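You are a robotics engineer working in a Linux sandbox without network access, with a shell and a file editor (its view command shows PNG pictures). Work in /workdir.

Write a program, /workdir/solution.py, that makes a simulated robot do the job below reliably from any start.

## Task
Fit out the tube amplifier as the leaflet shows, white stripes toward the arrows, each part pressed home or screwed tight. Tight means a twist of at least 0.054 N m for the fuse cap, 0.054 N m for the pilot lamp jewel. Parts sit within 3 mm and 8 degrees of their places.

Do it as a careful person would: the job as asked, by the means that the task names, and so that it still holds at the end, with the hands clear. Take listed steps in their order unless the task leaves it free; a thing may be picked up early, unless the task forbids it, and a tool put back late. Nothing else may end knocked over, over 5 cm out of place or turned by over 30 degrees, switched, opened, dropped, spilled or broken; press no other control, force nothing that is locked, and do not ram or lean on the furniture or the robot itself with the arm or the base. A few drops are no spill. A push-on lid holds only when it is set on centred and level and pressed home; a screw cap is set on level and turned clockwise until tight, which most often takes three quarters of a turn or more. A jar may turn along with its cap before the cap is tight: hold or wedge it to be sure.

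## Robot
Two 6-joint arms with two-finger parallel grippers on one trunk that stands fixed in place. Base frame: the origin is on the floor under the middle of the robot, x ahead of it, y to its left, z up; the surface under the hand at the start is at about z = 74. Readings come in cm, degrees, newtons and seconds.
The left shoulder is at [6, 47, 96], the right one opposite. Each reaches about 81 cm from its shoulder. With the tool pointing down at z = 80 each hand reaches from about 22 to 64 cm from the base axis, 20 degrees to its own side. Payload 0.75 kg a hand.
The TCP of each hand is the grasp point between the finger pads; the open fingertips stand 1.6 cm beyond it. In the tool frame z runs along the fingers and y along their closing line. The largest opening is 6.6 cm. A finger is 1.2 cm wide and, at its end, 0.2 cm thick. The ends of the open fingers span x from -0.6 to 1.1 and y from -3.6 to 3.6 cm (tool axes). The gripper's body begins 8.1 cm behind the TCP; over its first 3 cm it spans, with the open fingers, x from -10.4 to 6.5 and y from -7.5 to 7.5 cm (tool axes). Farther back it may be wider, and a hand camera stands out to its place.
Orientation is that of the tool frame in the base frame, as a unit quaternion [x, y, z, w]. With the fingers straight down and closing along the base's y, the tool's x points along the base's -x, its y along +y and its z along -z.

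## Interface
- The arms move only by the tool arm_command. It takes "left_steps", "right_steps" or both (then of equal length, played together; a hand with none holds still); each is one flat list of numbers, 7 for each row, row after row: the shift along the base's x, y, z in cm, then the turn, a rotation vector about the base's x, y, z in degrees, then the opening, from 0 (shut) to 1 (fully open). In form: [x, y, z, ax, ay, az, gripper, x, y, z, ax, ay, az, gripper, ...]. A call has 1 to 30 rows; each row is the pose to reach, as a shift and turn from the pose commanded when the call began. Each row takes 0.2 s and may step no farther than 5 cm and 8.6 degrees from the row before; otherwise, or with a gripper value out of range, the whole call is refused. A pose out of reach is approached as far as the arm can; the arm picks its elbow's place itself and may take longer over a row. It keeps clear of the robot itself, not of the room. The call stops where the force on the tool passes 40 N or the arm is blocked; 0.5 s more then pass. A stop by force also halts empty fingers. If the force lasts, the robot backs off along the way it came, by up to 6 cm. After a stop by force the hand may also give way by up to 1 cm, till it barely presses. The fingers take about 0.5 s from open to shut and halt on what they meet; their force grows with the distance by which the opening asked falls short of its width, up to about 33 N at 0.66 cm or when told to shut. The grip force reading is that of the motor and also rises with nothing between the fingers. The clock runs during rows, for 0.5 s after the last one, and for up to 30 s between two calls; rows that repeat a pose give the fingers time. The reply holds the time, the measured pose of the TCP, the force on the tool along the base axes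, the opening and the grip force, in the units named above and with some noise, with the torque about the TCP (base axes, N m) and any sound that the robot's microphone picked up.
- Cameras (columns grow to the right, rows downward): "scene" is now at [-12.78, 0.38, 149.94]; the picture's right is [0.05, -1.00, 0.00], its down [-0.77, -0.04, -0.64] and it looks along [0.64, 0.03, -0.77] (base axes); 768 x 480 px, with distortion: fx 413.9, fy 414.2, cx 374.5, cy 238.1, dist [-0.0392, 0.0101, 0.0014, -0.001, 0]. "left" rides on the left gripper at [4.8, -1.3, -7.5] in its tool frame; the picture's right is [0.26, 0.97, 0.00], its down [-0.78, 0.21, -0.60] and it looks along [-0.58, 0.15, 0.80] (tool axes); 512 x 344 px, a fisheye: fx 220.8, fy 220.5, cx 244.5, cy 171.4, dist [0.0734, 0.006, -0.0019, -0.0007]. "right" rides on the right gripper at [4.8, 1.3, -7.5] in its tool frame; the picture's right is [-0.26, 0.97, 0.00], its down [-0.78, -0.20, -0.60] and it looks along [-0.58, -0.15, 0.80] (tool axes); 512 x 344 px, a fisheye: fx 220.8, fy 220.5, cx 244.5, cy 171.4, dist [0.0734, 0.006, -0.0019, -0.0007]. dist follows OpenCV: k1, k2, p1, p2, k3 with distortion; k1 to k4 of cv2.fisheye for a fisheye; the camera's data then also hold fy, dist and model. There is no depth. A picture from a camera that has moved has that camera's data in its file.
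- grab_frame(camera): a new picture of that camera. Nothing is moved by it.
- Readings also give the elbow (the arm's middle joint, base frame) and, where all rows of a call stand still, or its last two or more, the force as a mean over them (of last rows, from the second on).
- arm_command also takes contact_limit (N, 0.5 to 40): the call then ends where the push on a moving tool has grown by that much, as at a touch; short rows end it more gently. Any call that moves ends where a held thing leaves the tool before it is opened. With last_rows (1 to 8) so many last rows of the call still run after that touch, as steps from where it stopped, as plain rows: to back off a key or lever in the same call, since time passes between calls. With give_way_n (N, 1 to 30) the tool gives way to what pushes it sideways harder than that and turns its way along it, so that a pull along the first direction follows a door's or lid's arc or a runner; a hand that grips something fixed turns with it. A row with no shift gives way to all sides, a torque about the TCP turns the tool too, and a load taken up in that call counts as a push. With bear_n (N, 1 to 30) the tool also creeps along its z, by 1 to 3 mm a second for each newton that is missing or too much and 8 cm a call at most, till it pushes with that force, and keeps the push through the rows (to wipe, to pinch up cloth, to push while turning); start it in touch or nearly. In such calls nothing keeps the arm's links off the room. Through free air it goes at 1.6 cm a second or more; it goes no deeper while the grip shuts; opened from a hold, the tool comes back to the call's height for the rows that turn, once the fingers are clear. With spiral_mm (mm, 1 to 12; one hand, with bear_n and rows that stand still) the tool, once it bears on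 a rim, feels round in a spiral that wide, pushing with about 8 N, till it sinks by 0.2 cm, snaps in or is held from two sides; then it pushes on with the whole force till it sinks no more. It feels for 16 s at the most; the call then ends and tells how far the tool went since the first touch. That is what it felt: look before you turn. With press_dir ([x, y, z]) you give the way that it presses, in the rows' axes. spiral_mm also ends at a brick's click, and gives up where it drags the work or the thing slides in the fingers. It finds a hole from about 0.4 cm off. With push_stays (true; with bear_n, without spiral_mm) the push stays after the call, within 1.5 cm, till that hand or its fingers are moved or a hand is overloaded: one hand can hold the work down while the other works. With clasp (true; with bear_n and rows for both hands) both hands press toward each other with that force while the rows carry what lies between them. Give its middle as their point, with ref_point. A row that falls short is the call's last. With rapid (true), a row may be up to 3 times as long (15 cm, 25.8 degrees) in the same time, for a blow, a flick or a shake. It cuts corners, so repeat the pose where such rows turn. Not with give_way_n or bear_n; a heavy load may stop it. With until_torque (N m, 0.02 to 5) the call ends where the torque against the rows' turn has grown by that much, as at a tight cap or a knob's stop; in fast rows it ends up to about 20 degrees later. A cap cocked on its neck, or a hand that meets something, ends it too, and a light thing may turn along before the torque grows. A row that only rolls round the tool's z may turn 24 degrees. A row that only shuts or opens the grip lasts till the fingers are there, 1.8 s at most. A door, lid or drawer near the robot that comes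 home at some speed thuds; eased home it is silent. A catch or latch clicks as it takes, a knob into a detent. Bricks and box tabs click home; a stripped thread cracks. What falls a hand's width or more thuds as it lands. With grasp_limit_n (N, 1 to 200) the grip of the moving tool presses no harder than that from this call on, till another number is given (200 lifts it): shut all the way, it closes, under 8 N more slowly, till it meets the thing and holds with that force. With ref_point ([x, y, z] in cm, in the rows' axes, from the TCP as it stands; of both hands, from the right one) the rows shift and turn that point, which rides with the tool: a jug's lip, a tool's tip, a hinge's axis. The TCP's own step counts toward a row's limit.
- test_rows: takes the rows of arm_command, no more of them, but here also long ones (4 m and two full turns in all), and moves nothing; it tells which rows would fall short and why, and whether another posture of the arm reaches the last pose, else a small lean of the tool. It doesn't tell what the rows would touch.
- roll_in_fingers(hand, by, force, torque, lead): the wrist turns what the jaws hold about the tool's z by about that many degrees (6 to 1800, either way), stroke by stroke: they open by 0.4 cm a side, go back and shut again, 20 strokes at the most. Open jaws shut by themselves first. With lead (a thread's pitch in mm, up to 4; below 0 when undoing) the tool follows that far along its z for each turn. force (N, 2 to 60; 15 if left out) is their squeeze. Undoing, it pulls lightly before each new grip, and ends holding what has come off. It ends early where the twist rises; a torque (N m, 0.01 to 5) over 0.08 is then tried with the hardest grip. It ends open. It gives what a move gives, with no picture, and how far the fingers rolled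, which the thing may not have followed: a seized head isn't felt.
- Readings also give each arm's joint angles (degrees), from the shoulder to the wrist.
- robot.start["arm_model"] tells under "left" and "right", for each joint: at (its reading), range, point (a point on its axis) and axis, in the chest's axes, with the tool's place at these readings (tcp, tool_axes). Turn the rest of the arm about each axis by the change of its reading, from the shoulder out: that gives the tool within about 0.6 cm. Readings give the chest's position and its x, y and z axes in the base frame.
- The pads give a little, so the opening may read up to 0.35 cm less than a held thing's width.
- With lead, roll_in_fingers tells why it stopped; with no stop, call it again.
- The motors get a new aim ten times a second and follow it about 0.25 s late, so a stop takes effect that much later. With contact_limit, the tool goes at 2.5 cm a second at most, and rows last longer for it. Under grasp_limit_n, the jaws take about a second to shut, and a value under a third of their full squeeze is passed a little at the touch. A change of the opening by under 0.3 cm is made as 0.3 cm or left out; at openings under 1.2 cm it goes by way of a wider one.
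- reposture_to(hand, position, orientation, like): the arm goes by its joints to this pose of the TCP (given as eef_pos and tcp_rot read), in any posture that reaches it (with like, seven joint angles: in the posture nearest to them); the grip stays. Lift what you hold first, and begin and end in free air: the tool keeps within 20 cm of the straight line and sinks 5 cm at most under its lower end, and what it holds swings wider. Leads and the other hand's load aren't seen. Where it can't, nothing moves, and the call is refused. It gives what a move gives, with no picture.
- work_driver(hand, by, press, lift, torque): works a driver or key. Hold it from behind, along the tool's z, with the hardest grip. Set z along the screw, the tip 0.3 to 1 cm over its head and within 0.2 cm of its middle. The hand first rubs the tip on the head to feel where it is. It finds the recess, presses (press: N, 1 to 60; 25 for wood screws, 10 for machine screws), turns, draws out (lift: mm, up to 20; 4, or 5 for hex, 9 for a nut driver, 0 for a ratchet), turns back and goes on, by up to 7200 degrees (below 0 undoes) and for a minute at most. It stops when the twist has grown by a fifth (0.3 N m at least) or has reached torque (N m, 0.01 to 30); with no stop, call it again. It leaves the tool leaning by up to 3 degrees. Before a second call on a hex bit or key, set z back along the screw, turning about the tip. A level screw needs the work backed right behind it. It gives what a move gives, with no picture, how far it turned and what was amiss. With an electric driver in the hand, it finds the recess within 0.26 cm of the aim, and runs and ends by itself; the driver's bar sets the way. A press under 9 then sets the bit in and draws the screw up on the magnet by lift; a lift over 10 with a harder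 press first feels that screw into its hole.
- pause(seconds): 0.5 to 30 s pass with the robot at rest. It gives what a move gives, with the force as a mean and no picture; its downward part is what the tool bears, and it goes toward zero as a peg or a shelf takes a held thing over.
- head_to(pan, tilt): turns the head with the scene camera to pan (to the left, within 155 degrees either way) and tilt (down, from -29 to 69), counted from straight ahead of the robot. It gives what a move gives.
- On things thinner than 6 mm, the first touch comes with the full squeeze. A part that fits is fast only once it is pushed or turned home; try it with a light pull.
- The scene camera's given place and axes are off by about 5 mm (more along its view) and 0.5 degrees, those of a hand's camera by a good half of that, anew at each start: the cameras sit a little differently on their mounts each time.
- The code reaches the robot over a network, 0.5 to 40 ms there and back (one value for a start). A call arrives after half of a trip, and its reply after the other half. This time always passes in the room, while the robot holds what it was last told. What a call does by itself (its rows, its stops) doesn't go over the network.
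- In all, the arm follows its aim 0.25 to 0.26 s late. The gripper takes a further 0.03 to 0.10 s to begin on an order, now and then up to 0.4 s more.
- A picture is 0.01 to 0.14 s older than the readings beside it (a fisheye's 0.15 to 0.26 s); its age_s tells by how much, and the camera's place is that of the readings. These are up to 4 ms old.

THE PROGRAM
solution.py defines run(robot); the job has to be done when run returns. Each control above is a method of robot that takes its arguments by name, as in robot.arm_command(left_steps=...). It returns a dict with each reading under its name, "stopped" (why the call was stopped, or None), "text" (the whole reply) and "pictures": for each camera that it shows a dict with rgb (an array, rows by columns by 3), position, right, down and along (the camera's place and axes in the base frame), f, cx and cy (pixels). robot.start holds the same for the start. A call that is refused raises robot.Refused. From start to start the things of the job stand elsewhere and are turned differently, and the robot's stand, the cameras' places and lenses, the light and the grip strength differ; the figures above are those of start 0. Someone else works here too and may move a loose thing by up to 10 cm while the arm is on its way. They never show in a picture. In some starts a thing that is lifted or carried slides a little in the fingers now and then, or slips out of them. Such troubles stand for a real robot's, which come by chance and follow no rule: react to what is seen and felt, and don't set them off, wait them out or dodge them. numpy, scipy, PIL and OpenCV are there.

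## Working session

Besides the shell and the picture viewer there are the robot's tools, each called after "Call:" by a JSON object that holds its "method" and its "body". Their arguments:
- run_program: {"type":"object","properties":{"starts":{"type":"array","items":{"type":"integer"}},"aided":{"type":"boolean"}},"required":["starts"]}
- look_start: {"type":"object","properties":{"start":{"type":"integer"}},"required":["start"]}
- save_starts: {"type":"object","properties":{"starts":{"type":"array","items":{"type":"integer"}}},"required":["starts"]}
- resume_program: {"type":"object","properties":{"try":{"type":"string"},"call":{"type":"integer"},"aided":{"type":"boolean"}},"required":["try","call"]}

Start 0 reads:
clock: 0.0
left_eef_pos: [43.89, 38.43, 102.1]
left_tcp_rot: [0.001, 1.0, 0.001, -0.005]
left_wrist_force: [0.3, 0.1, 0.7]
left_moment: [0.03, 0.05, -0.02]
left_opening: 6.6
left_finger_force: 0.1
left_joint angles: [12.7, 6.4, 0.0, 89.6, 0.0, 84.7, 12.6]
left_elbow: [15.0, 45.0, 125.2]
right_eef_pos: [35.09, -4.48, 98.8]
right_tcp_rot: [0.001, 1.0, -0.006, -0.004]
right_wrist_force: [-0.2, -0.2, 0.6]
right_moment: [-0.04, 0.03, 0.01]
right_opening: 6.6
right_finger_force: 0.0
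right_joint angles: [55.7, 34.2, 0.0, 53.2, -0.1, 93.3, 55.7]
right_elbow: [18.3, -28.99, 117.5]
chest position: [-0.01, 0.01, 96.0]
chest axes: [[1.0, -0.0002, 0.0], [0.0002, 1.0, 0.0], [0.0, 0.0, 1.0]]
head pan, tilt: [2.7, 50.0]
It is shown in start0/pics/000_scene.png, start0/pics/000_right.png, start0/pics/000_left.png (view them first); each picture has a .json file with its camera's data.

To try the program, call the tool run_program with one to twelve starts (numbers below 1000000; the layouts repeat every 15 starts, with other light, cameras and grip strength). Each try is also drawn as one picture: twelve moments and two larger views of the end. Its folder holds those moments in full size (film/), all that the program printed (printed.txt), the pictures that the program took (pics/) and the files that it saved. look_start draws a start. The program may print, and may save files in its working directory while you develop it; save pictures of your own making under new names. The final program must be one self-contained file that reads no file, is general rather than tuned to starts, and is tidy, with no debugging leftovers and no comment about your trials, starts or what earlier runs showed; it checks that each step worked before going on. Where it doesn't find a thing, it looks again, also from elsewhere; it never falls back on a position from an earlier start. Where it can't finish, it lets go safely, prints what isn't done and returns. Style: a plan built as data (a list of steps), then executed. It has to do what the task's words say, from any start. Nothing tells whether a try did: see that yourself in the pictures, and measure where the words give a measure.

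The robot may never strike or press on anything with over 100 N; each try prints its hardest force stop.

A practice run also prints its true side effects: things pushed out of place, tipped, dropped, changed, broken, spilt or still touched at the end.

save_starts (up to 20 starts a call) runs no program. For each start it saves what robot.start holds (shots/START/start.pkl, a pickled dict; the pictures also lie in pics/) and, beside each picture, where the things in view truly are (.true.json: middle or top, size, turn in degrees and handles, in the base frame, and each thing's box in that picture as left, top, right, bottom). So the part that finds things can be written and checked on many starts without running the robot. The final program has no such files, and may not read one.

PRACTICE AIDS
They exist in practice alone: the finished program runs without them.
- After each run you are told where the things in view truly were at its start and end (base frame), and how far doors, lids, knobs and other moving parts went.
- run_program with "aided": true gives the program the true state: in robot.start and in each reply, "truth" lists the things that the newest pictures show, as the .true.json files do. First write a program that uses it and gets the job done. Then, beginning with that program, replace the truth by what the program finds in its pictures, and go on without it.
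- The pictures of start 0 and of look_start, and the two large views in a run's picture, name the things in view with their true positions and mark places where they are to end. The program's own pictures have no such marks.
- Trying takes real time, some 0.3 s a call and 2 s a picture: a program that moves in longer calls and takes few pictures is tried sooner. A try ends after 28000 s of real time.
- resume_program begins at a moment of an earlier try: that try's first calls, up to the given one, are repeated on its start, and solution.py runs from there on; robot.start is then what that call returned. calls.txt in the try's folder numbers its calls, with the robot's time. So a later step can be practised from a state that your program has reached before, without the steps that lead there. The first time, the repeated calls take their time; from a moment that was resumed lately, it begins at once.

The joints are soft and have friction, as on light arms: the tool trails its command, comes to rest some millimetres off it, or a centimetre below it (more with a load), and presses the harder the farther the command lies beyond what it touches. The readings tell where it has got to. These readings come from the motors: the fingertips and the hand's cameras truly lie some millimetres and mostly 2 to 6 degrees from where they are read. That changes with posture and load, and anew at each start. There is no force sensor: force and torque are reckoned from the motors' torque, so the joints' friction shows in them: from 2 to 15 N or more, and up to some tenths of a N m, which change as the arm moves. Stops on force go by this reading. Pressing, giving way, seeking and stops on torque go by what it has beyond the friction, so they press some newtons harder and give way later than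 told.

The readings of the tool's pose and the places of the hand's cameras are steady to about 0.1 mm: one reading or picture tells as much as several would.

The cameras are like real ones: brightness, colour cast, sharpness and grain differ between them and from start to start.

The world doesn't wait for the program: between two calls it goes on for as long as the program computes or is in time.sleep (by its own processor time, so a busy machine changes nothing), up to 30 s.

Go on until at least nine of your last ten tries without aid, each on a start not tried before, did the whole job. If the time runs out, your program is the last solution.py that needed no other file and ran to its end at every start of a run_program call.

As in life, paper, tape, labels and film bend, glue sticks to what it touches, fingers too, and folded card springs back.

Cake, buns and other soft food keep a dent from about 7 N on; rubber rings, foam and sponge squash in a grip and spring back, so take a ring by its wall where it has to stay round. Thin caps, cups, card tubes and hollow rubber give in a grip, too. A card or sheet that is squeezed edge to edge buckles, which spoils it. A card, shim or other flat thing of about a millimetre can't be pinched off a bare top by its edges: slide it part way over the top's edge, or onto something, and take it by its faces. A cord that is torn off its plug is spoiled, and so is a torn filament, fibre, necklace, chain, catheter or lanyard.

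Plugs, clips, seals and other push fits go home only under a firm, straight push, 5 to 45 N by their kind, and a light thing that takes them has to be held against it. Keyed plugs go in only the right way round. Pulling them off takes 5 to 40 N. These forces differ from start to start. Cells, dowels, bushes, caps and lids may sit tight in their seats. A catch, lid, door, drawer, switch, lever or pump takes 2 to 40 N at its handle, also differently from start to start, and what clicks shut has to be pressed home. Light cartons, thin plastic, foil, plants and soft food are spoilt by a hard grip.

```bash
cd /workdir; ls -laR . | head -50; cat start0/pics/*.json; nproc; free -g; python3 -V
```

```text
.:
total 16
drwxr-xr-x  4 agent agent 4096 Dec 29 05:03 .
drwxr-xr-x 22 root  root  4096 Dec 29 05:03 ..
drwxr-xr-x  2 agent agent 4096 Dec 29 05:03 pics
drwxr-xr-x  3 agent agent 4096 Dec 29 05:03 start0

./pics:
total 8
drwxr-xr-x 2 agent agent 4096 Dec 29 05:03 .
drwxr-xr-x 4 agent agent 4096 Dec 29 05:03 ..

./start0:
total 12
drwxr-xr-x 3 agent agent 4096 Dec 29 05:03 .
drwxr-xr-x 4 agent agent 4096 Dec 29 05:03 ..
drwxr-xr-x 2 agent agent 4096 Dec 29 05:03 pics

./start0/pics:
total 996
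drwxr-xr-x 2 agent agent   4096 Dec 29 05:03 .
drwxr-xr-x 3 agent agent   4096 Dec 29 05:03 ..
-rw-r--r-- 1 agent agent    272 Jan  1  1970 000_left.json
-rw-r--r-- 1 agent agent 255517 Jan  1  1970 000_left.png
-rw-r--r-- 1 agent agent    274 Jan  1  1970 000_right.json
-rw-r--r-- 1 agent agent 241787 Jan  1  1970 000_right.png
-rw-r--r-- 1 agent agent    273 Jan  1  1970 000_scene.json
-rw-r--r-- 1 agent agent 491527 Jan  1  1970 000_scene.png
{"position": [39.14, 37.12, 109.59], "right": [-0.2548, 0.9669, 0.0061], "down": [0.7835, 0.2028, 0.5875], "along": [0.5669, 0.1544, -0.8092], "f": 220.8, "cx": 244.5, "cy": 171.4, "fy": 220.5, "dist": [0.0734, 0.006, -0.0019, -0.0007], "model": "fisheye", "age_s": 0.249}{"position": [30.19, -3.04, 106.29], "right": [0.2569, 0.9664, -0.0134], "down": [0.7803, -0.1991, 0.5928], "along": [0.5702, -0.1627, -0.8052], "f": 220.8, "cx": 244.5, "cy": 171.4, "fy": 220.5, "dist": [0.0734, 0.006, -0.0019, -0.0007], "model": "fisheye", "age_s": 0.182}{"position": [-12.78, 0.38, 149.94], "right": [0.0476, -0.9989, 0.0], "down": [-0.7651, -0.0365, -0.6428], "along": [0.6421, 0.0306, -0.766], "f": 413.9, "cx": 374.5, "cy": 238.1, "fy": 414.2, "dist": [-0.0392, 0.0101, 0.0014, -0.001, 0], "model": "radial", "age_s": 0.036}2
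               total        used        free      shared  buff/cache   available
Mem:               3           0           3           0           0           3
Swap:              0           0           0
Python 3.13.15
```

View /workdir/start0/pics/000_scene.png

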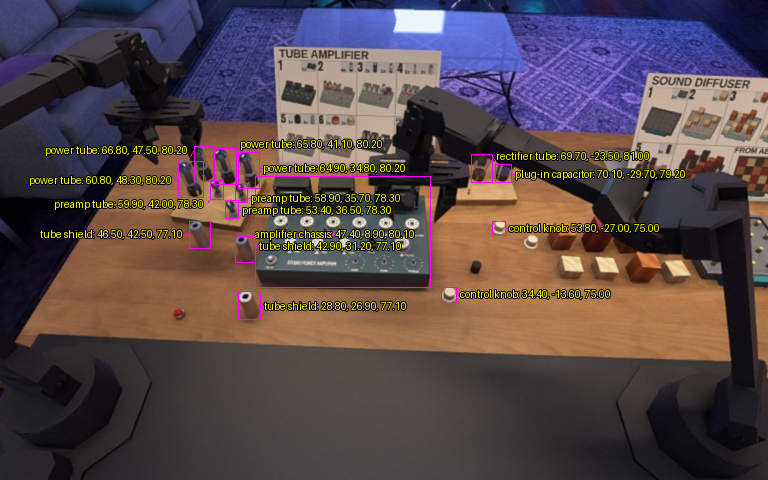

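View /workdir/start0/pics/000_right.png

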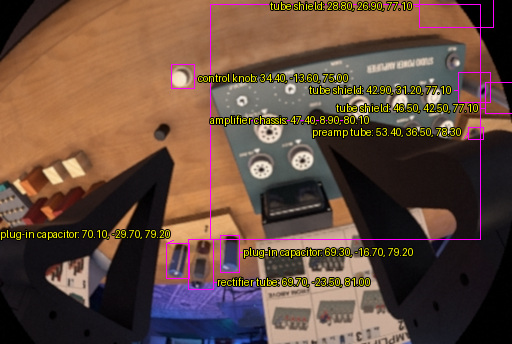

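View /workdir/start0/pics/000_left.png

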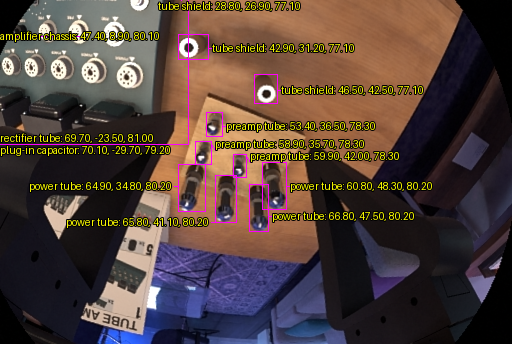

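Call:
{"method": "save_starts", "body": {"starts": [0,1,2,3,4,5,6,7,8,9,10,11,12,13,14]}}

```text
shots/0: start.pkl, pics/000_scene.true.json, pics/000_right.true.json, pics/000_left.true.json
shots/1: start.pkl, pics/000_scene.true.json, pics/000_right.true.json, pics/000_left.true.json
shots/2: start.pkl, pics/000_scene.true.json, pics/000_right.true.json, pics/000_left.true.json
shots/3: start.pkl, pics/000_scene.true.json, pics/000_right.true.json, pics/000_left.true.json
shots/4: start.pkl, pics/000_scene.true.json, pics/000_right.true.json, pics/000_left.true.json
shots/5: start.pkl, pics/000_scene.true.json, pics/000_right.true.json, pics/000_left.true.json
shots/6: start.pkl, pics/000_scene.true.json, pics/000_right.true.json, pics/000_left.true.json
shots/7: start.pkl, pics/000_scene.true.json, pics/000_right.true.json, pics/000_left.true.json
shots/8: start.pkl, pics/000_scene.true.json, pics/000_right.true.json, pics/000_left.true.json
shots/9: start.pkl, pics/000_scene.true.json, pics/000_right.true.json, pics/000_left.true.json
shots/10: start.pkl, pics/000_scene.true.json, pics/000_right.true.json, pics/000_left.true.json
shots/11: start.pkl, pics/000_scene.true.json, pics/000_right.true.json, pics/000_left.true.json
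shots/12: start.pkl, pics/000_scene.true.json, pics/000_right.true.json, pics/000_left.true.json
shots/13: start.pkl, pics/000_scene.true.json, pics/000_right.true.json, pics/000_left.true.json
shots/14: start.pkl, pics/000_scene.true.json, pics/000_right.true.json, pics/000_left.true.json
```

Call:
{"method": "look_start", "body": {"start": 1}}

```text
clock: 0.0
left_eef_pos: [37.23, 19.08, 102.79]
left_tcp_rot: [0.001, 1.0, 0.005, -0.004]
left_wrist_force: [-0.3, 0.4, -0.1]
left_moment: [-0.01, -0.02, -0.01]
left_opening: 6.61
left_finger_force: 0.1
left_joint angles: [41.8, 12.2, 0.0, 80.3, 0.0, 88.3, 41.7]
left_elbow: [15.1, 38.9, 124.09]
right_eef_pos: [32.87, -13.21, 105.28]
right_tcp_rot: [-0.002, 1.0, -0.003, -0.004]
right_wrist_force: [0.8, 0.3, 0.6]
right_moment: [0.01, -0.01, 0.03]
right_opening: 6.61
right_finger_force: 0.1
right_joint angles: [51.4, 14.9, 0.0, 71.8, 0.1, 94.1, 51.2]
right_elbow: [14.39, -36.51, 123.49]
chest position: [-0.01, -0.02, 95.99]
chest axes: [[1.0, -0.0002, 0.0], [0.0002, 1.0, 0.0], [0.0, 0.0, 1.0]]
head pan, tilt: [-1.6, 46.0]
pictures: runs/002_start1/pics/000_scene.png, runs/002_start1/pics/000_right.png, runs/002_start1/pics/000_left.png
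```

```bash
cd /workdir; ls shots/0 shots/0/pics; cat shots/0/pics/000_scene.true.json; echo; python3 -c "
import pickle
d=pickle.load(open('shots/0/start.pkl','rb'))
for k,v in d.items():
    if k=='pictures':
        for c,p in v.items(): print(c,{a:(b if a!='rgb' else b.shape) for a,b in p.items()})
    else: print(k,':',v)
"; pip list 2>/dev/null
```

```text
shots/0:
pics
start.pkl

shots/0/pics:
000_left.json
000_left.png
000_left.true.json
000_right.json
000_right.png
000_right.true.json
000_scene.json
000_scene.png
000_scene.true.json
{"time_s": 0.0, "things": [{"name": "amplifier chassis", "centre": [47.4, 8.9, 80.1], "size": [36.0, 23.0, 12.2], "yaw": -89.0, "tilt": 0, "foot_top_z": [74.0, 86.2], "box": [255, 176, 430, 287]}, {"name": "power tube", "centre": [66.8, 47.5, 80.2], "size": [3.3, 3.3, 10.9], "yaw": -79.0, "tilt": 0, "foot_top_z": [74.8, 85.7], "box": [194, 146, 213, 181]}, {"name": "power tube", "centre": [65.8, 41.1, 80.2], "size": [3.3, 3.3, 10.9], "yaw": -134.0, "tilt": 0, "foot_top_z": [74.8, 85.7], "box": [214, 148, 236, 184]}, {"name": "power tube", "centre": [64.9, 34.8, 80.2], "size": [3.3, 3.3, 10.9], "yaw": -99.0, "tilt": 0, "foot_top_z": [74.8, 85.7], "box": [238, 152, 259, 188]}, {"name": "power tube", "centre": [60.8, 48.3, 80.2], "size": [3.3, 3.3, 10.9], "yaw": -44.0, "tilt": 0, "foot_top_z": [74.8, 85.7], "box": [178, 161, 203, 197]}, {"name": "rectifier tube", "centre": [69.7, -23.5, 81.0], "size": [4.4, 4.4, 12.4], "yaw": -112.0, "tilt": 0, "foot_top_z": [74.8, 87.2], "box": [471, 154, 492, 182]}, {"name": "plug-in capacitor", "centre": [69.3, -16.7, 79.2], "size": [3.5, 3.5, 8.9], "yaw": -57.0, "tilt": 0, "foot_top_z": [74.8, 83.7]}, {"name": "plug-in capacitor", "centre": [70.1, -29.7, 79.2], "size": [3.5, 3.5, 8.9], "yaw": -137.0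, "tilt": 0, "foot_top_z": [74.8, 83.7], "box": [495, 164, 511, 182]}, {"name": "preamp tube", "centre": [59.9, 42.0, 78.3], "size": [2.1, 2.1, 5.6], "yaw": -119.0, "tilt": 0, "foot_top_z": [75.5, 81.1], "box": [210, 180, 223, 199]}, {"name": "tube shield", "centre": [28.8, 26.9, 77.1], "size": [2.7, 2.8, 6.3], "yaw": -113.0, "tilt": 0, "foot_top_z": [74.0, 80.3], "box": [238, 291, 260, 319]}, {"name": "control knob", "centre": [34.4, -13.6, 75.0], "size": [3.1, 3.1, 2.1], "yaw": -103.0, "tilt": 0, "foot_top_z": [74.0, 76.1], "box": [441, 287, 456, 303]}, {"name": "preamp tube", "centre": [58.9, 35.7, 78.3], "size": [2.1, 2.1, 5.6], "yaw": -59.0, "tilt": 0, "foot_top_z": [75.5, 81.1], "box": [235, 183, 247, 202]}, {"name": "tube shield", "centre": [46.5, 42.5, 77.1], "size": [2.7, 2.8, 6.3], "yaw": -65.0, "tilt": 0, "foot_top_z": [74.0, 80.3], "box": [189, 221, 210, 248]}, {"name": "control knob", "centre": [53.8, -27.0, 75.0], "size": [3.1, 3.1, 2.1], "yaw": -65.0, "tilt": 0, "foot_top_z": [74.0, 76.1], "box": [492, 221, 505, 235]}, {"name": "preamp tube", "centre": [53.4, 36.5, 78.3], "size": [2.1, 2.1, 5.6], "yaw": -89.0, "tilt": 0, "foot_top_z": [75.5, 81.1], "box": [225, 200, 238, 218]}, {"name": "tube shield", "centre": [42.9, 31.2, 77.1], "size": [2.7, 2.8, 6.3], "yaw": -113.0, "tilt": 0, "foot_top_z": [74.0, 80.3], "box": [235, 236, 255, 262]}]}
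stopped : None
text : clock: 0.0
left_eef_pos: [43.89, 38.43, 102.1]
left_tcp_rot: [0.001, 1.0, 0.001, -0.005]
left_wrist_force: [0.3, 0.1, 0.7]
left_moment: [0.03, 0.05, -0.02]
left_opening: 6.6
left_finger_force: 0.1
left_joint angles: [12.7, 6.4, 0.0, 89.6, 0.0, 84.7, 12.6]
left_elbow: [15.0, 45.0, 125.2]
right_eef_pos: [35.09, -4.48, 98.8]
right_tcp_rot: [0.001, 1.0, -0.006, -0.004]
right_wrist_force: [-0.2, -0.2, 0.6]
right_moment: [-0.04, 0.03, 0.01]
right_opening: 6.6
right_finger_force: 0.0
right_joint angles: [55.7, 34.2, 0.0, 53.2, -0.1, 93.3, 55.7]
right_elbow: [18.3, -28.99, 117.5]
chest position: [-0.01, 0.01, 96.0]
chest axes: [[1.0, -0.0002, 0.0], [0.0002, 1.0, 0.0], [0.0, 0.0, 1.0]]
head pan, tilt: [2.7, 50.0]
clock : 0.0
left_eef_pos : [43.89, 38.43, 102.1]
left_tcp_rot : [0.001, 1.0, 0.001, -0.005]
left_wrist_force : [0.3, 0.1, 0.7]
left_moment : [0.03, 0.05, -0.02]
left_opening : 6.6
left_finger_force : 0.1
left_joint angles : [12.7, 6.4, 0.0, 89.6, 0.0, 84.7, 12.6]
left_elbow : [15.0, 45.0, 125.2]
right_eef_pos : [35.09, -4.48, 98.8]
right_tcp_rot : [0.001, 1.0, -0.006, -0.004]
right_wrist_force : [-0.2, -0.2, 0.6]
right_moment : [-0.04, 0.03, 0.01]
right_opening : 6.6
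right_finger_force : 0.0
right_joint angles : [55.7, 34.2, 0.0, 53.2, -0.1, 93.3, 55.7]
right_elbow : [18.3, -28.99, 117.5]
chest position : [-0.01, 0.01, 96.0]
chest axes : [[1.0, -0.0002, 0.0], [0.0002, 1.0, 0.0], [0.0, 0.0, 1.0]]
head pan, tilt : [2.7, 50.0]
scene {'position': array([-12.78,   0.38, 149.94]), 'right': array([ 0.0476, -0.9989,  0.    ]), 'down': array([-0.7651, -0.0365, -0.6428]), 'along': array([ 0.6421,  0.0306, -0.766 ]), 'f': 413.9, 'cx': 374.5, 'cy': 238.1, 'fy': 414.2, 'dist': array([-0.0392,  0.0101,  0.0014, -0.001 ,  0.    ]), 'model': 'radial', 'age_s': 0.036, 'rgb': (480, 768, 3)}
right {'position': array([ 30.19,  -3.04, 106.29]), 'right': array([ 0.2569,  0.9664, -0.0134]), 'down': array([ 0.7803, -0.1991,  0.5928]), 'along': array([ 0.5702, -0.1627, -0.8052]), 'f': 220.8, 'cx': 244.5, 'cy': 171.4, 'fy': 220.5, 'dist': array([ 0.0734,  0.006 , -0.0019, -0.0007]), 'model': 'fisheye', 'age_s': 0.182, 'rgb': (344, 512, 3)}
left {'position': array([ 39.14,  37.12, 109.59]), 'right': array([-0.2548,  0.9669,  0.0061]), 'down': array([0.7835, 0.2028, 0.5875]), 'along': array([ 0.5669,  0.1544, -0.8092]), 'f': 220.8, 'cx': 244.5, 'cy': 171.4, 'fy': 220.5, 'dist': array([ 0.0734,  0.006 , -0.0019, -0.0007]), 'model': 'fisheye', 'age_s': 0.249, 'rgb': (344, 512, 3)}
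arm_model : {'left': {'at': [12.71, 6.35, 0.0, 89.57, 0.01, 84.74, 12.6], 'range': [[-175.0, 175.0], [-104.0, 70.0], [0.0, 0.0], [2.0, 178.0], [-175.0, 175.0], [-105.0, 126.0], [-175.0, 175.0]], 'point': [[6.0, 47.0, -4.81], [6.0, 47.0, 0.0], [6.0, 47.0, 0.0], [15.01, 44.97, 29.16], [34.42, 40.59, 27.09], [44.12, 38.4, 26.06], [44.0, 38.42, 15.59]], 'axis': [[0.0, 0.0, -1.0], [0.2201, 0.9755, 0.0], [0.0, 0.0, 0.0], [0.2201, 0.9755, 0.0], [-0.9703, 0.2189, 0.1032], [0.2201, 0.9755, -0.0002], [0.0113, -0.0024, 0.9999]], 'slides': [False, False, False, False, False, False, False], 'tcp': [43.9, 38.45, 6.09], 'tool_axes': [[-0.9999, 0.0012, 0.0105], [0.0013, 1.0, 0.0024], [-0.0105, 0.0024, -0.9999]]}, 'right': {'at': [55.67, 34.24, 0.0, 53.24, -0.06, 93.32, 55.66], 'range': [[-175.0, 175.0], [-104.0, 70.0], [0.0, 0.0], [2.0, 178.0], [-175.0, 175.0], [-105.0, 126.0], [-175.0, 175.0]], 'point': [[6.0, -47.0, -4.8], [6.0, -47.0, 0.0], [6.0, -47.0, 0.0], [18.29, -29.0, 21.45], [29.56, -12.49, 22.33], [35.2, -4.24, 22.77], [35.12, -4.37, 12.3]], 'axis': [[0.0, 0.0, 1.0], [-0.8258, 0.5639, 0.0], [0.0, 0.0, 0.0], [-0.8258, 0.5639, 0.0], [0.5634, 0.825, 0.0441], [-0.8258, 0.5639, -0.001], [-0.007, -0.0121, -0.9999]], 'slides': [False, False, False, False, False, False, False], 'tcp': [35.06, -4.49, 2.8], 'tool_axes': [[-1.0, 0.0007, 0.0062], [0.0006, 0.9999, -0.0121], [-0.0062, -0.0121, -0.9999]]}}
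```

View /workdir/runs/002_start1/pics/000_scene.png

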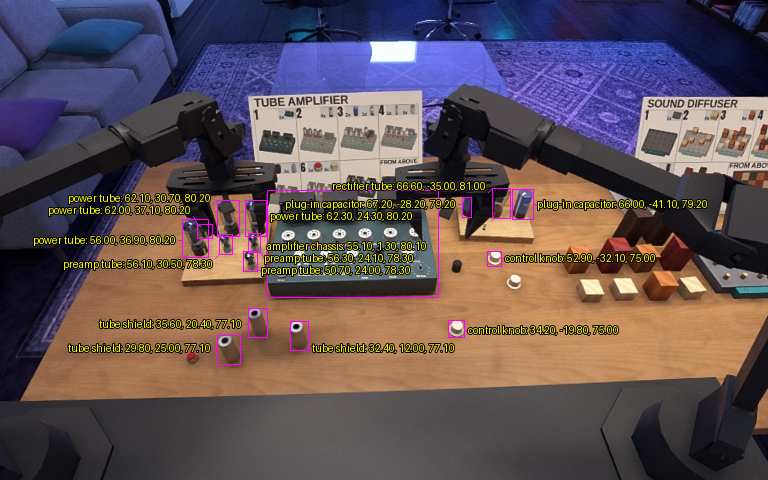

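```bash
cd /workdir; mkdir -p v; python3 -c "
import cv2, numpy as np
ims=[cv2.imread(f'shots/{i}/pics/000_scene.png')[40:380] for i in range(15)]
for k in range(2):
    s=ims[k*8:k*8+8]
    while len(s)<8: s.append(np.zeros_like(s[0]))
    cv2.imwrite(f'v/all{k}.png',np.vstack([np.hstack(s[j*2:j*2+2]) for j in range(4)]))
"; python3 - <<'E'
import json,glob
for i in range(15):
    th={}
    for c in ['scene','left','right']:
        d=json.load(open(f'/workdir/shots/{i}/pics/000_{c}.true.json'))
        for t in d['things']:
            th[(t['name'],tuple(t['centre']))]=t
    print(i,len(th))
    if i<2:
      for k,t in sorted(th.items()): print('   ',{a:b for a,b in t.items() if a!='box'})
    else:
      print('   ',[(t['centre'],t['yaw'],t['size']) for t in th.values() if 'chassis' in t['name']])
E
python3 -c "import cv2,scipy,numpy,PIL;print(cv2.__version__,scipy.__version__,numpy.__version__,PIL.__version__)"; python3 -c "import torch"; python3 -c "import matplotlib"; python3 -c "import sklearn"; which gcc g++ cc
```

```text
0 16
    {'name': 'amplifier chassis', 'centre': [47.4, 8.9, 80.1], 'size': [36.0, 23.0, 12.2], 'yaw': -89.0, 'tilt': 0, 'foot_top_z': [74.0, 86.2]}
    {'name': 'control knob', 'centre': [34.4, -13.6, 75.0], 'size': [3.1, 3.1, 2.1], 'yaw': -103.0, 'tilt': 0, 'foot_top_z': [74.0, 76.1]}
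    {'name': 'control knob', 'centre': [53.8, -27.0, 75.0], 'size': [3.1, 3.1, 2.1], 'yaw': -65.0, 'tilt': 0, 'foot_top_z': [74.0, 76.1]}
    {'name': 'plug-in capacitor', 'centre': [69.3, -16.7, 79.2], 'size': [3.5, 3.5, 8.9], 'yaw': -57.0, 'tilt': 0, 'foot_top_z': [74.8, 83.7]}
    {'name': 'plug-in capacitor', 'centre': [70.1, -29.7, 79.2], 'size': [3.5, 3.5, 8.9], 'yaw': -137.0, 'tilt': 0, 'foot_top_z': [74.8, 83.7]}
    {'name': 'power tube', 'centre': [60.8, 48.3, 80.2], 'size': [3.3, 3.3, 10.9], 'yaw': -44.0, 'tilt': 0, 'foot_top_z': [74.8, 85.7]}
    {'name': 'power tube', 'centre': [64.9, 34.8, 80.2], 'size': [3.3, 3.3, 10.9], 'yaw': -99.0, 'tilt': 0, 'foot_top_z': [74.8, 85.7]}
    {'name': 'power tube', 'centre': [65.8, 41.1, 80.2], 'size': [3.3, 3.3, 10.9], 'yaw': -134.0, 'tilt': 0, 'foot_top_z': [74.8, 85.7]}
    {'name': 'power tube', 'centre': [66.8, 47.5, 80.2], 'size': [3.3, 3.3, 10.9], 'yaw': -79.0, 'tilt': 0, 'foot_top_z': [74.8, 85.7]}
    {'name': 'preamp tube', 'centre': [53.4, 36.5, 78.3], 'size': [2.1, 2.1, 5.6], 'yaw': -89.0, 'tilt': 0, 'foot_top_z': [75.5, 81.1]}
    {'name': 'preamp tube', 'centre': [58.9, 35.7, 78.3], 'size': [2.1, 2.1, 5.6], 'yaw': -59.0, 'tilt': 0, 'foot_top_z': [75.5, 81.1]}
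    {'name': 'preamp tube', 'centre': [59.9, 42.0, 78.3], 'size': [2.1, 2.1, 5.6], 'yaw': -119.0, 'tilt': 0, 'foot_top_z': [75.5, 81.1]}
    {'name': 'rectifier tube', 'centre': [69.7, -23.5, 81.0], 'size': [4.4, 4.4, 12.4], 'yaw': -112.0, 'tilt': 0, 'foot_top_z': [74.8, 87.2]}
    {'name': 'tube shield', 'centre': [28.8, 26.9, 77.1], 'size': [2.7, 2.8, 6.3], 'yaw': -113.0, 'tilt': 0, 'foot_top_z': [74.0, 80.3]}
    {'name': 'tube shield', 'centre': [42.9, 31.2, 77.1], 'size': [2.7, 2.8, 6.3], 'yaw': -113.0, 'tilt': 0, 'foot_top_z': [74.0, 80.3]}
    {'name': 'tube shield', 'centre': [46.5, 42.5, 77.1], 'size': [2.7, 2.8, 6.3], 'yaw': -65.0, 'tilt': 0, 'foot_top_z': [74.0, 80.3]}
1 16
    {'name': 'amplifier chassis', 'centre': [55.1, 1.3, 80.1], 'size': [36.0, 23.0, 12.2], 'yaw': -90.0, 'tilt': 0, 'foot_top_z': [74.0, 86.2]}
    {'name': 'control knob', 'centre': [34.2, -19.8, 75.0], 'size': [3.1, 3.1, 2.1], 'yaw': -114.0, 'tilt': 0, 'foot_top_z': [74.0, 76.1]}
    {'name': 'control knob', 'centre': [52.9, -32.1, 75.0], 'size': [3.1, 3.1, 2.1], 'yaw': -124.0, 'tilt': 0, 'foot_top_z': [74.0, 76.1]}
    {'name': 'plug-in capacitor', 'centre': [66.0, -41.1, 79.2], 'size': [3.5, 3.5, 8.9], 'yaw': -145.0, 'tilt': 0, 'foot_top_z': [74.8, 83.7]}
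    {'name': 'plug-in capacitor', 'centre': [67.2, -28.2, 79.2], 'size': [3.5, 3.5, 8.9], 'yaw': -65.0, 'tilt': 0, 'foot_top_z': [74.8, 83.7]}
    {'name': 'power tube', 'centre': [56.0, 36.9, 80.2], 'size': [3.3, 3.3, 10.9], 'yaw': -34.0, 'tilt': 0, 'foot_top_z': [74.8, 85.7]}
    {'name': 'power tube', 'centre': [62.0, 37.1, 80.2], 'size': [3.3, 3.3, 10.9], 'yaw': -69.0, 'tilt': 0, 'foot_top_z': [74.8, 85.7]}
    {'name': 'power tube', 'centre': [62.1, 30.7, 80.2], 'size': [3.3, 3.3, 10.9], 'yaw': -124.0, 'tilt': 0, 'foot_top_z': [74.8, 85.7]}
    {'name': 'power tube', 'centre': [62.3, 24.3, 80.2], 'size': [3.3, 3.3, 10.9], 'yaw': -89.0, 'tilt': 0, 'foot_top_z': [74.8, 85.7]}
    {'name': 'preamp tube', 'centre': [50.7, 24.0, 78.3], 'size': [2.1, 2.1, 5.6], 'yaw': -79.0, 'tilt': 0, 'foot_top_z': [75.5, 81.1]}
    {'name': 'preamp tube', 'centre': [56.1, 30.5, 78.3], 'size': [2.1, 2.1, 5.6], 'yaw': -109.0, 'tilt': 0, 'foot_top_z': [75.5, 81.1]}
    {'name': 'preamp tube', 'centre': [56.3, 24.1, 78.3], 'size': [2.1, 2.1, 5.6], 'yaw': -49.0, 'tilt': 0, 'foot_top_z': [75.5, 81.1]}
    {'name': 'rectifier tube', 'centre': [66.6, -35.0, 81.0], 'size': [4.4, 4.4, 12.4], 'yaw': -120.0, 'tilt': 0, 'foot_top_z': [74.8, 87.2]}
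    {'name': 'tube shield', 'centre': [29.8, 25.0, 77.1], 'size': [2.7, 2.8, 6.3], 'yaw': -98.0, 'tilt': 0, 'foot_top_z': [74.0, 80.3]}
    {'name': 'tube shield', 'centre': [32.4, 12.0, 77.1], 'size': [2.7, 2.8, 6.3], 'yaw': -125.0, 'tilt': 0, 'foot_top_z': [74.0, 80.3]}
    {'name': 'tube shield', 'centre': [35.6, 20.4, 77.1], 'size': [2.7, 2.8, 6.3], 'yaw': -74.0, 'tilt': 0, 'foot_top_z': [74.0, 80.3]}
2 16
    [([55.7, 9.6, 80.1], -84.0, [36.0, 23.0, 12.2])]
3 16
    [([50.4, -0.7, 80.1], -77.0, [36.0, 23.0, 12.2])]
4 16
    [([49.8, -2.7, 80.1], -89.0, [36.0, 23.0, 12.2])]
5 16
    [([51.3, -0.8, 80.1], -92.0, [36.0, 23.0, 12.2])]
6 16
    [([49.9, -1.2, 80.1], -86.0, [36.0, 23.0, 12.2])]
7 16
    [([49.9, -0.5, 80.1], -90.0, [36.0, 23.0, 12.2])]
8 16
    [([48.9, 0.3, 80.1], -88.0, [36.0, 23.0, 12.2])]
9 16
    [([57.6, -3.0, 80.1], -94.0, [36.0, 23.0, 12.2])]
10 16
    [([58.1, -2.6, 80.1], -84.0, [36.0, 23.0, 12.2])]
11 16
    [([55.0, -2.0, 80.1], -91.0, [36.0, 23.0, 12.2])]
12 16
    [([46.8, -1.3, 80.1], -96.0, [36.0, 23.0, 12.2])]
13 16
    [([52.2, -1.7, 80.1], -87.0, [36.0, 23.0, 12.2])]
14 16
    [([55.9, -2.4, 80.1], -86.0, [36.0, 23.0, 12.2])]
4.12.0 1.16.1 2.3.5 12.3.0Traceback (most recent call last):
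  File "<string>", line 1, in <module>
    import torch
ModuleNotFoundError: No module named 'torch'
Traceback (most recent call last):
  File "<string>", line 1, in <module>
    import matplotlib
ModuleNotFoundError: No module named 'matplotlib'
Traceback (most recent call last):
  File "<string>", line 1, in <module>
    import sklearn
ModuleNotFoundError: No module named 'sklearn'
which: no gcc in (/usr/local/sbin:/usr/local/bin:/usr/sbin:/usr/bin:/sbin:/bin)
which: no g++ in (/usr/local/sbin:/usr/local/bin:/usr/sbin:/usr/bin:/sbin:/bin)
which: no cc in (/usr/local/sbin:/usr/local/bin:/usr/sbin:/usr/bin:/sbin:/bin)
```

View /workdir/v/all0.png

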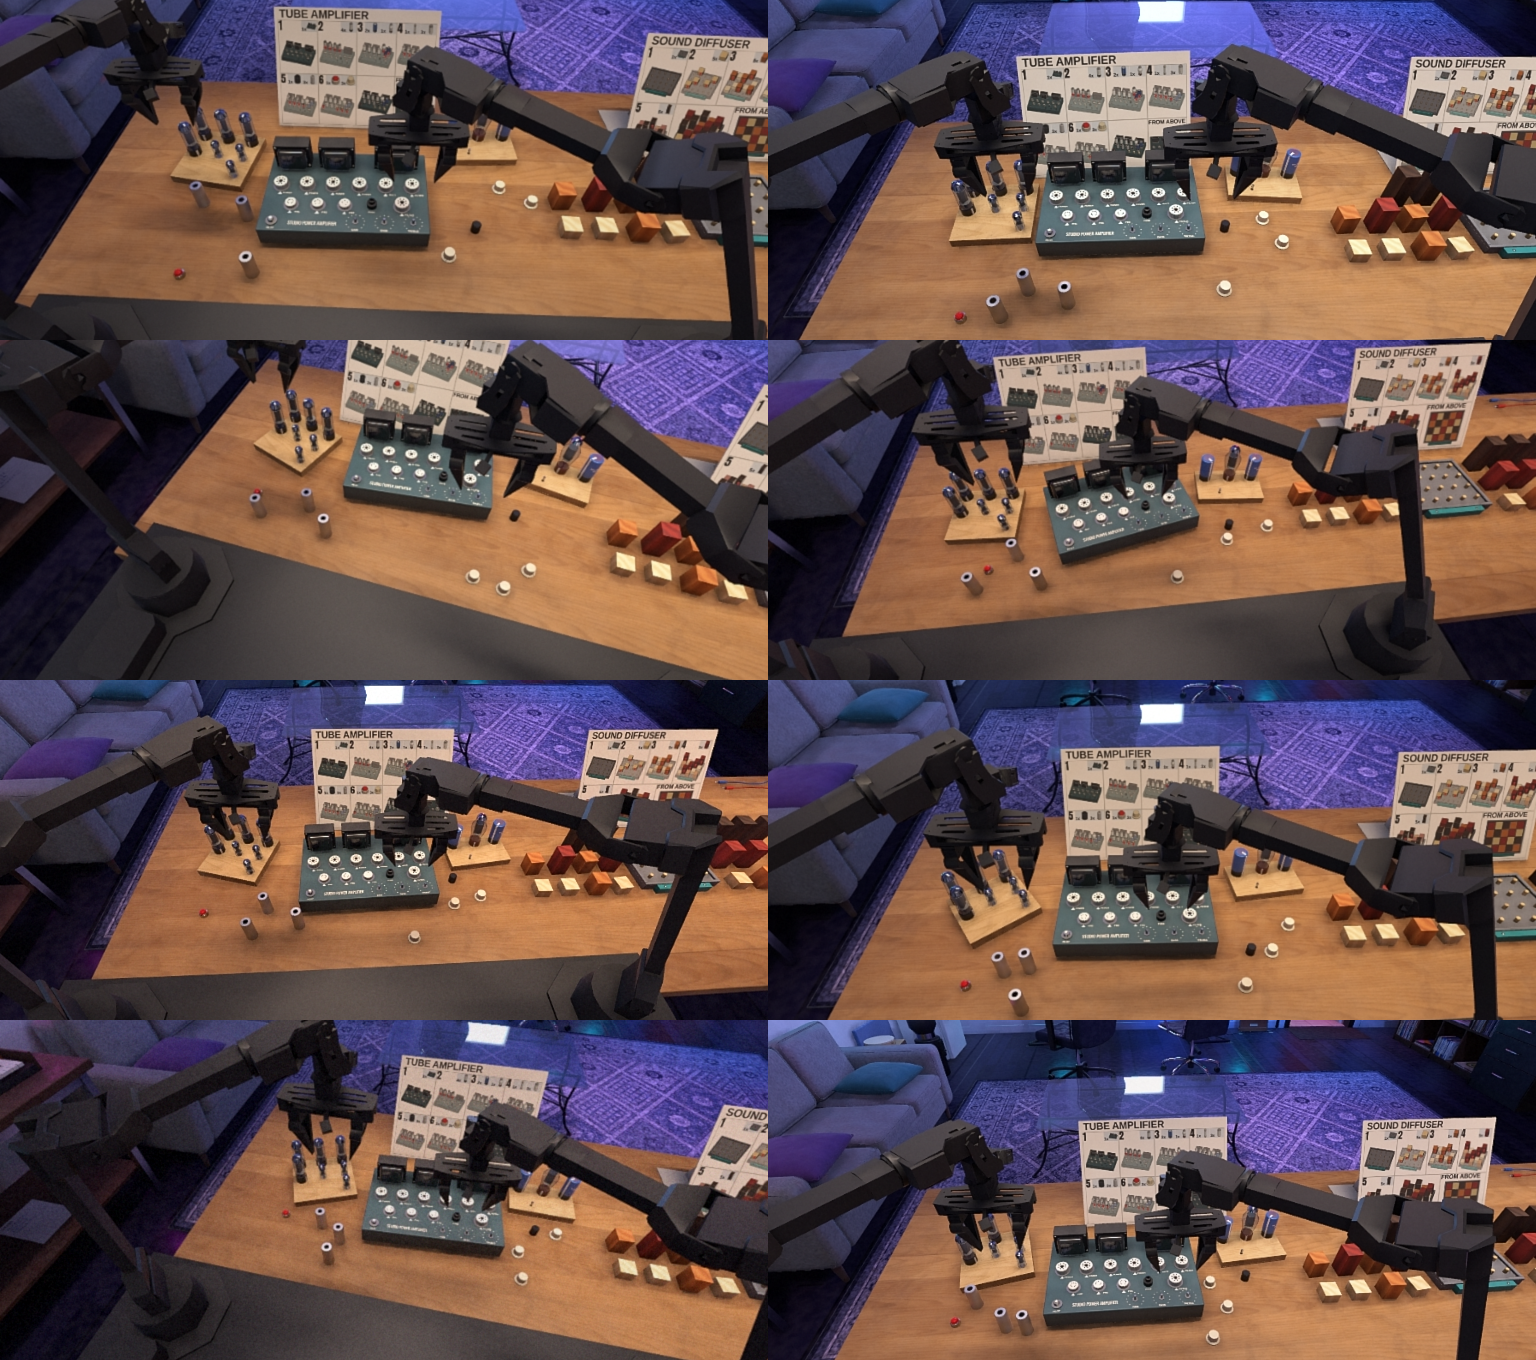

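View /workdir/v/all1.png

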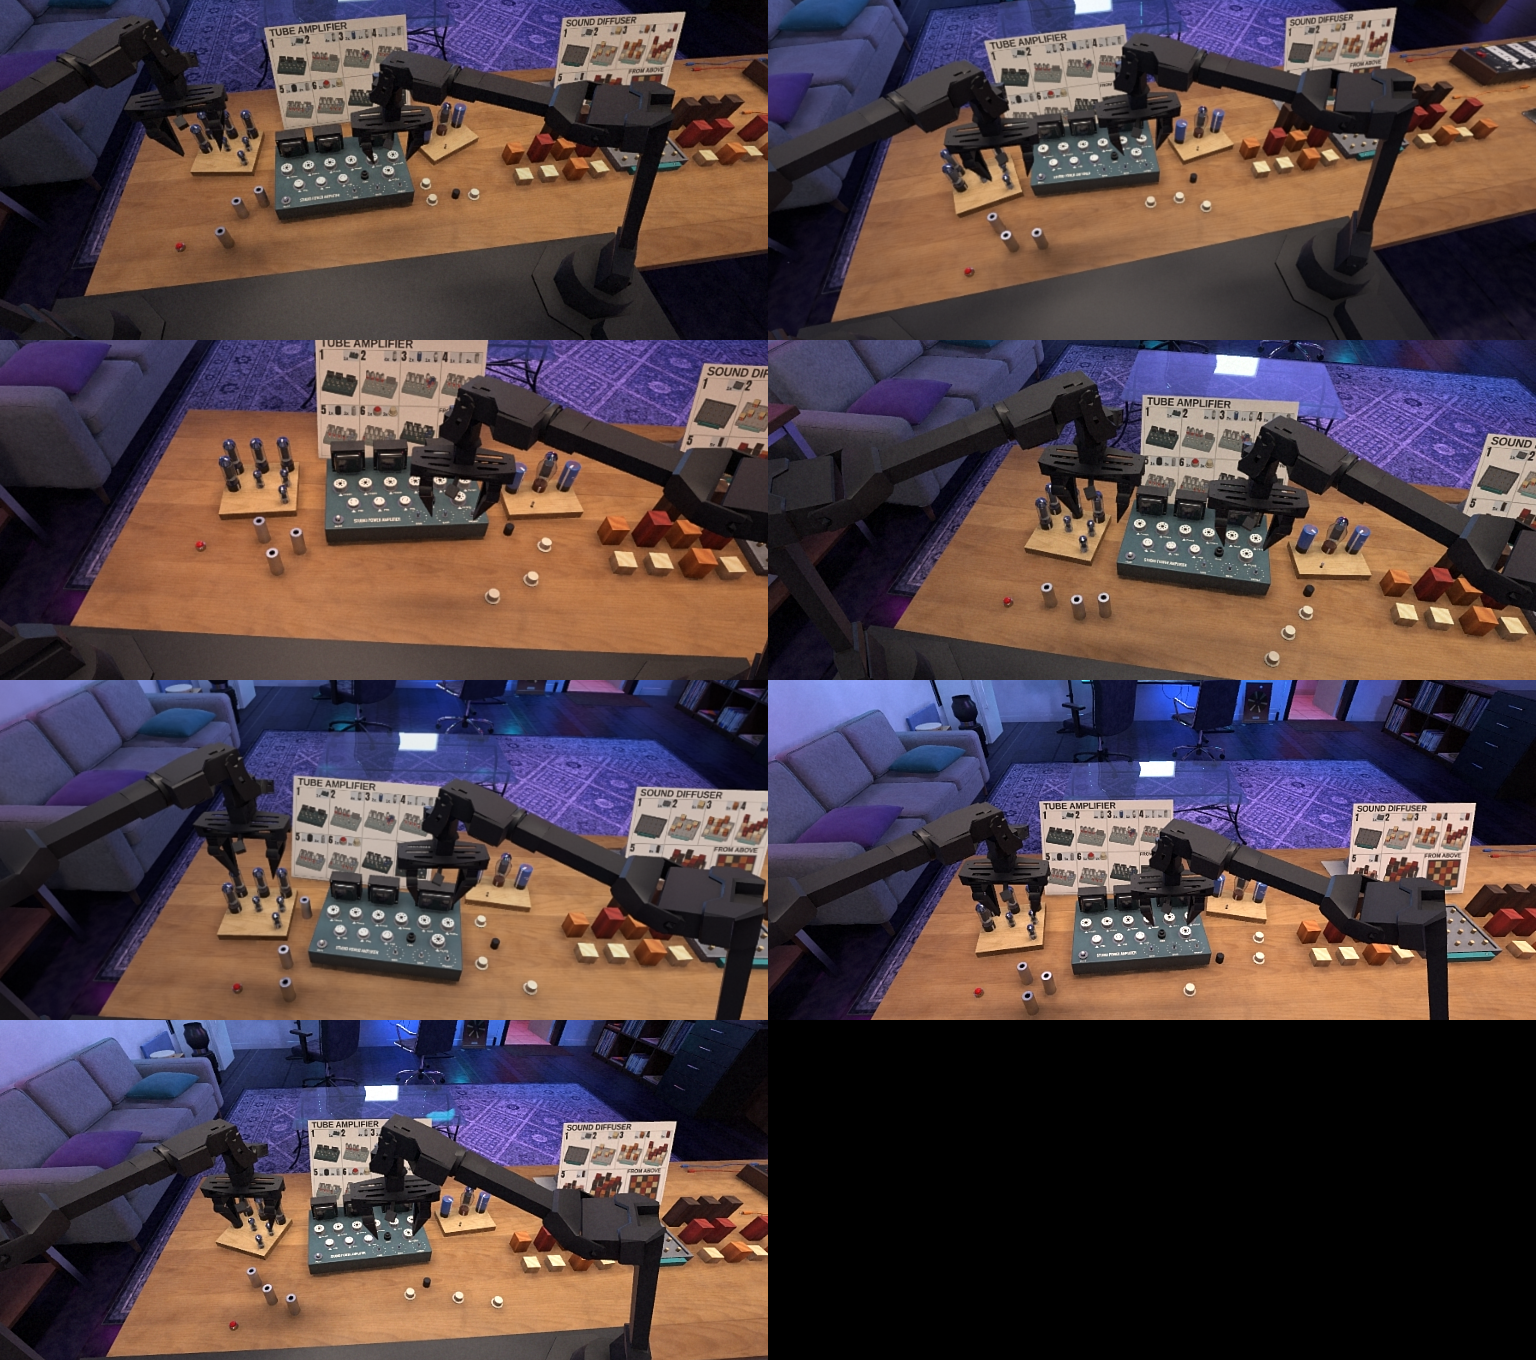

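```bash
cd /workdir; mkdir -p dev; cat > dev/cam.py <<'E'
import numpy as np, cv2, pickle, json
def Rc(p): return np.array([p['right'],p['down'],p['along']],float).T
def rays_cam(p,uv):
    uv=np.asarray(uv,float).reshape(-1,1,2)
    K=np.array([[p['f'],0,p['cx']],[0,p['fy'],p['cy']],[0,0,1]])
    if p['model']=='fisheye':
        x=(uv[:,0,0]-p['cx'])/p['f']; y=(uv[:,0,1]-p['cy'])/p['fy']
        td=np.hypot(x,y); t=td.copy(); k=p['dist']
        for _ in range(10):
            t2=t*t
            f=t*(1+t2*(k[0]+t2*(k[1]+t2*(k[2]+t2*k[3]))))-td
            t=t-f/(1+t2*(3*k[0]+t2*(5*k[1]+t2*(7*k[2]+t2*9*k[3]))))
        s=np.sin(t)/np.maximum(td,1e-9)
        return np.stack([x*s,y*s,np.cos(t)],1)
    n=cv2.undistortPoints(uv,K,np.array(p['dist'],float))[:,0]
    d=np.c_[n,np.ones(len(n))]
    return d/np.linalg.norm(d,axis=1,keepdims=True)
def rays(p,uv): return rays_cam(p,uv)@Rc(p).T
def onz(p,uv,z):
    d=rays(p,uv); o=np.array(p['position'],float)
    return o+d*((z-o[2])/d[:,2])[:,None]
def proj_cam(p,c):
    c=np.asarray(c,float); k=p['dist']
    if p['model']=='fisheye':
        r=np.hypot(c[...,0],c[...,1]); t=np.arctan2(r,c[...,2]); t2=t*t
        td=t*(1+t2*(k[0]+t2*(k[1]+t2*(k[2]+t2*k[3]))))
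        s=td/np.maximum(r,1e-9)
        return np.stack([p['f']*c[...,0]*s+p['cx'],p['fy']*c[...,1]*s+p['cy']],-1)
    x=c[...,0]/c[...,2]; y=c[...,1]/c[...,2]; r2=x*x+y*y
    rad=1+r2*(k[0]+r2*(k[1]+r2*k[4]))
    xd=x*rad+2*k[2]*x*y+k[3]*(r2+2*x*x); yd=y*rad+k[2]*(r2+2*y*y)+2*k[3]*x*y
    return np.stack([p['f']*xd+p['cx'],p['fy']*yd+p['cy']],-1)
def proj(p,P): return proj_cam(p,(np.asarray(P,float)-np.array(p['position']))@Rc(p))
E
python3 - <<'E'
import sys; sys.path.insert(0,'/workdir/dev')
from cam import *
d=pickle.load(open('/workdir/shots/0/start.pkl','rb')); p=d['pictures']['scene']
print(onz(p,[[277,165],[440,170],[179,313],[476,268],[531,242]],74))
r=rays(p,[[275,47],[440,50]]); 
for x in (78,82,86): print(p['position']+r*((x-p['position'][0])/r[:,0])[:,None])
E
```

```text
[[ 76.47531639  32.1817404   74.        ]
 [ 76.49484704 -13.65265768  74.        ]
 [ 28.52552274  43.32677178  74.        ]
 [ 43.15968326 -19.97320276  74.        ]
 [ 51.46990056 -34.04440368  74.        ]]
[[ 78.          27.04598534 107.1192711 ]
 [ 78.          -9.83125149 107.24302965]]
[[ 82.          28.22095715 105.23247979]
 [ 82.         -10.28118547 105.36169145]]
[[ 86.          29.39592897 103.34568847]
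 [ 86.         -10.73111944 103.48035326]]
```

```bash
cd /workdir; cat > dev/xlib.py <<'E'
import numpy as np, pickle, time
from scipy.spatial.transform import Rotation as Rot
DOWN=Rot.from_quat([0,1,0,0])
def yawR(deg,tilt=0): return Rot.from_euler('z',deg,degrees=True)*Rot.from_euler('y',-tilt,degrees=True)*DOWN
class X:
    def __init__(s,robot):
        s.r=robot; s.last=robot.start; s.log=[]; s.g={'left':1.0,'right':1.0}
    def rec(s,tag,rep):
        if 'left_eef_pos' in rep: s.last=rep
        s.log.append((tag,rep)); return rep
    def pose(s,h): return np.array(s.last[h+'_eef_pos']),Rot.from_quat(s.last[h+'_tcp_rot'])
    def rel(s,h,dp,dr=(0,0,0),g=None,step=4.0,astep=8,hold=0,tag='',**kw):
        dp=np.array(dp,float); dr=np.array(dr,float)
        if g is not None: s.g[h]=g
        n=int(max(1,np.ceil(np.linalg.norm(dp)/step),np.ceil(np.linalg.norm(dr)/astep)))
        rows=[]
        for i in list(range(1,n+1))+[n]*hold: rows+=list(dp*i/n)+list(dr*i/n)+[s.g[h]]
        rep=s.r.arm_command(**{h+'_steps':[float(x) for x in rows]},**kw)
        s.rec(tag or 'rel',rep)
        if rep['stopped']: print('STOP',rep['stopped'])
        return rep
    def go(s,h,p,R=None,it=1,**kw):
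        for _ in range(it):
            p0,R0=s.pose(h)
            dr=(R*R0.inv()).as_rotvec(degrees=True) if R is not None else np.zeros(3)
            rep=s.rel(h,np.array(p)-p0,dr,**kw)
        return rep
    def grab(s,c,tag=''):
        return s.rec('pic_'+c+'_'+tag,s.r.grab_frame(camera=c))
    def save(s): pickle.dump(s.log,open('log.pkl','wb'))
E
cat > dev/e1.py <<'E'
def run(robot):
    x=X(robot)
    print([m for m in dir(robot) if not m.startswith('_')])
    t=time.time()
    rep=x.go('right',[35,-30,104],yawR(0)); print(rep['text']); print(rep.keys(), rep['pictures'].keys(), time.time()-t)
    t=time.time()
    rep=x.grab('scene'); print(rep['text']); print(rep.keys(), time.time()-t)
    x.go('left',[50,25,104],yawR(0,30))
    for z in (99,92):
      for y in (24,14,4,-5) if z==99 else (-5,4,14,24):
        rep=x.go('left',[70 if z==99 else 68,y,z],yawR(-10,55 if z==99 else 50),hold=2); print(y,z,rep['left_eef_pos'],rep['left_joint angles'],rep['left_wrist_force'])
        x.grab('left','leaf')
    x.go('left',[50,25,104],yawR(0,0))
    x.save()
E
cat dev/xlib.py dev/e1.py > solution.py
```

```text
(no output)
```

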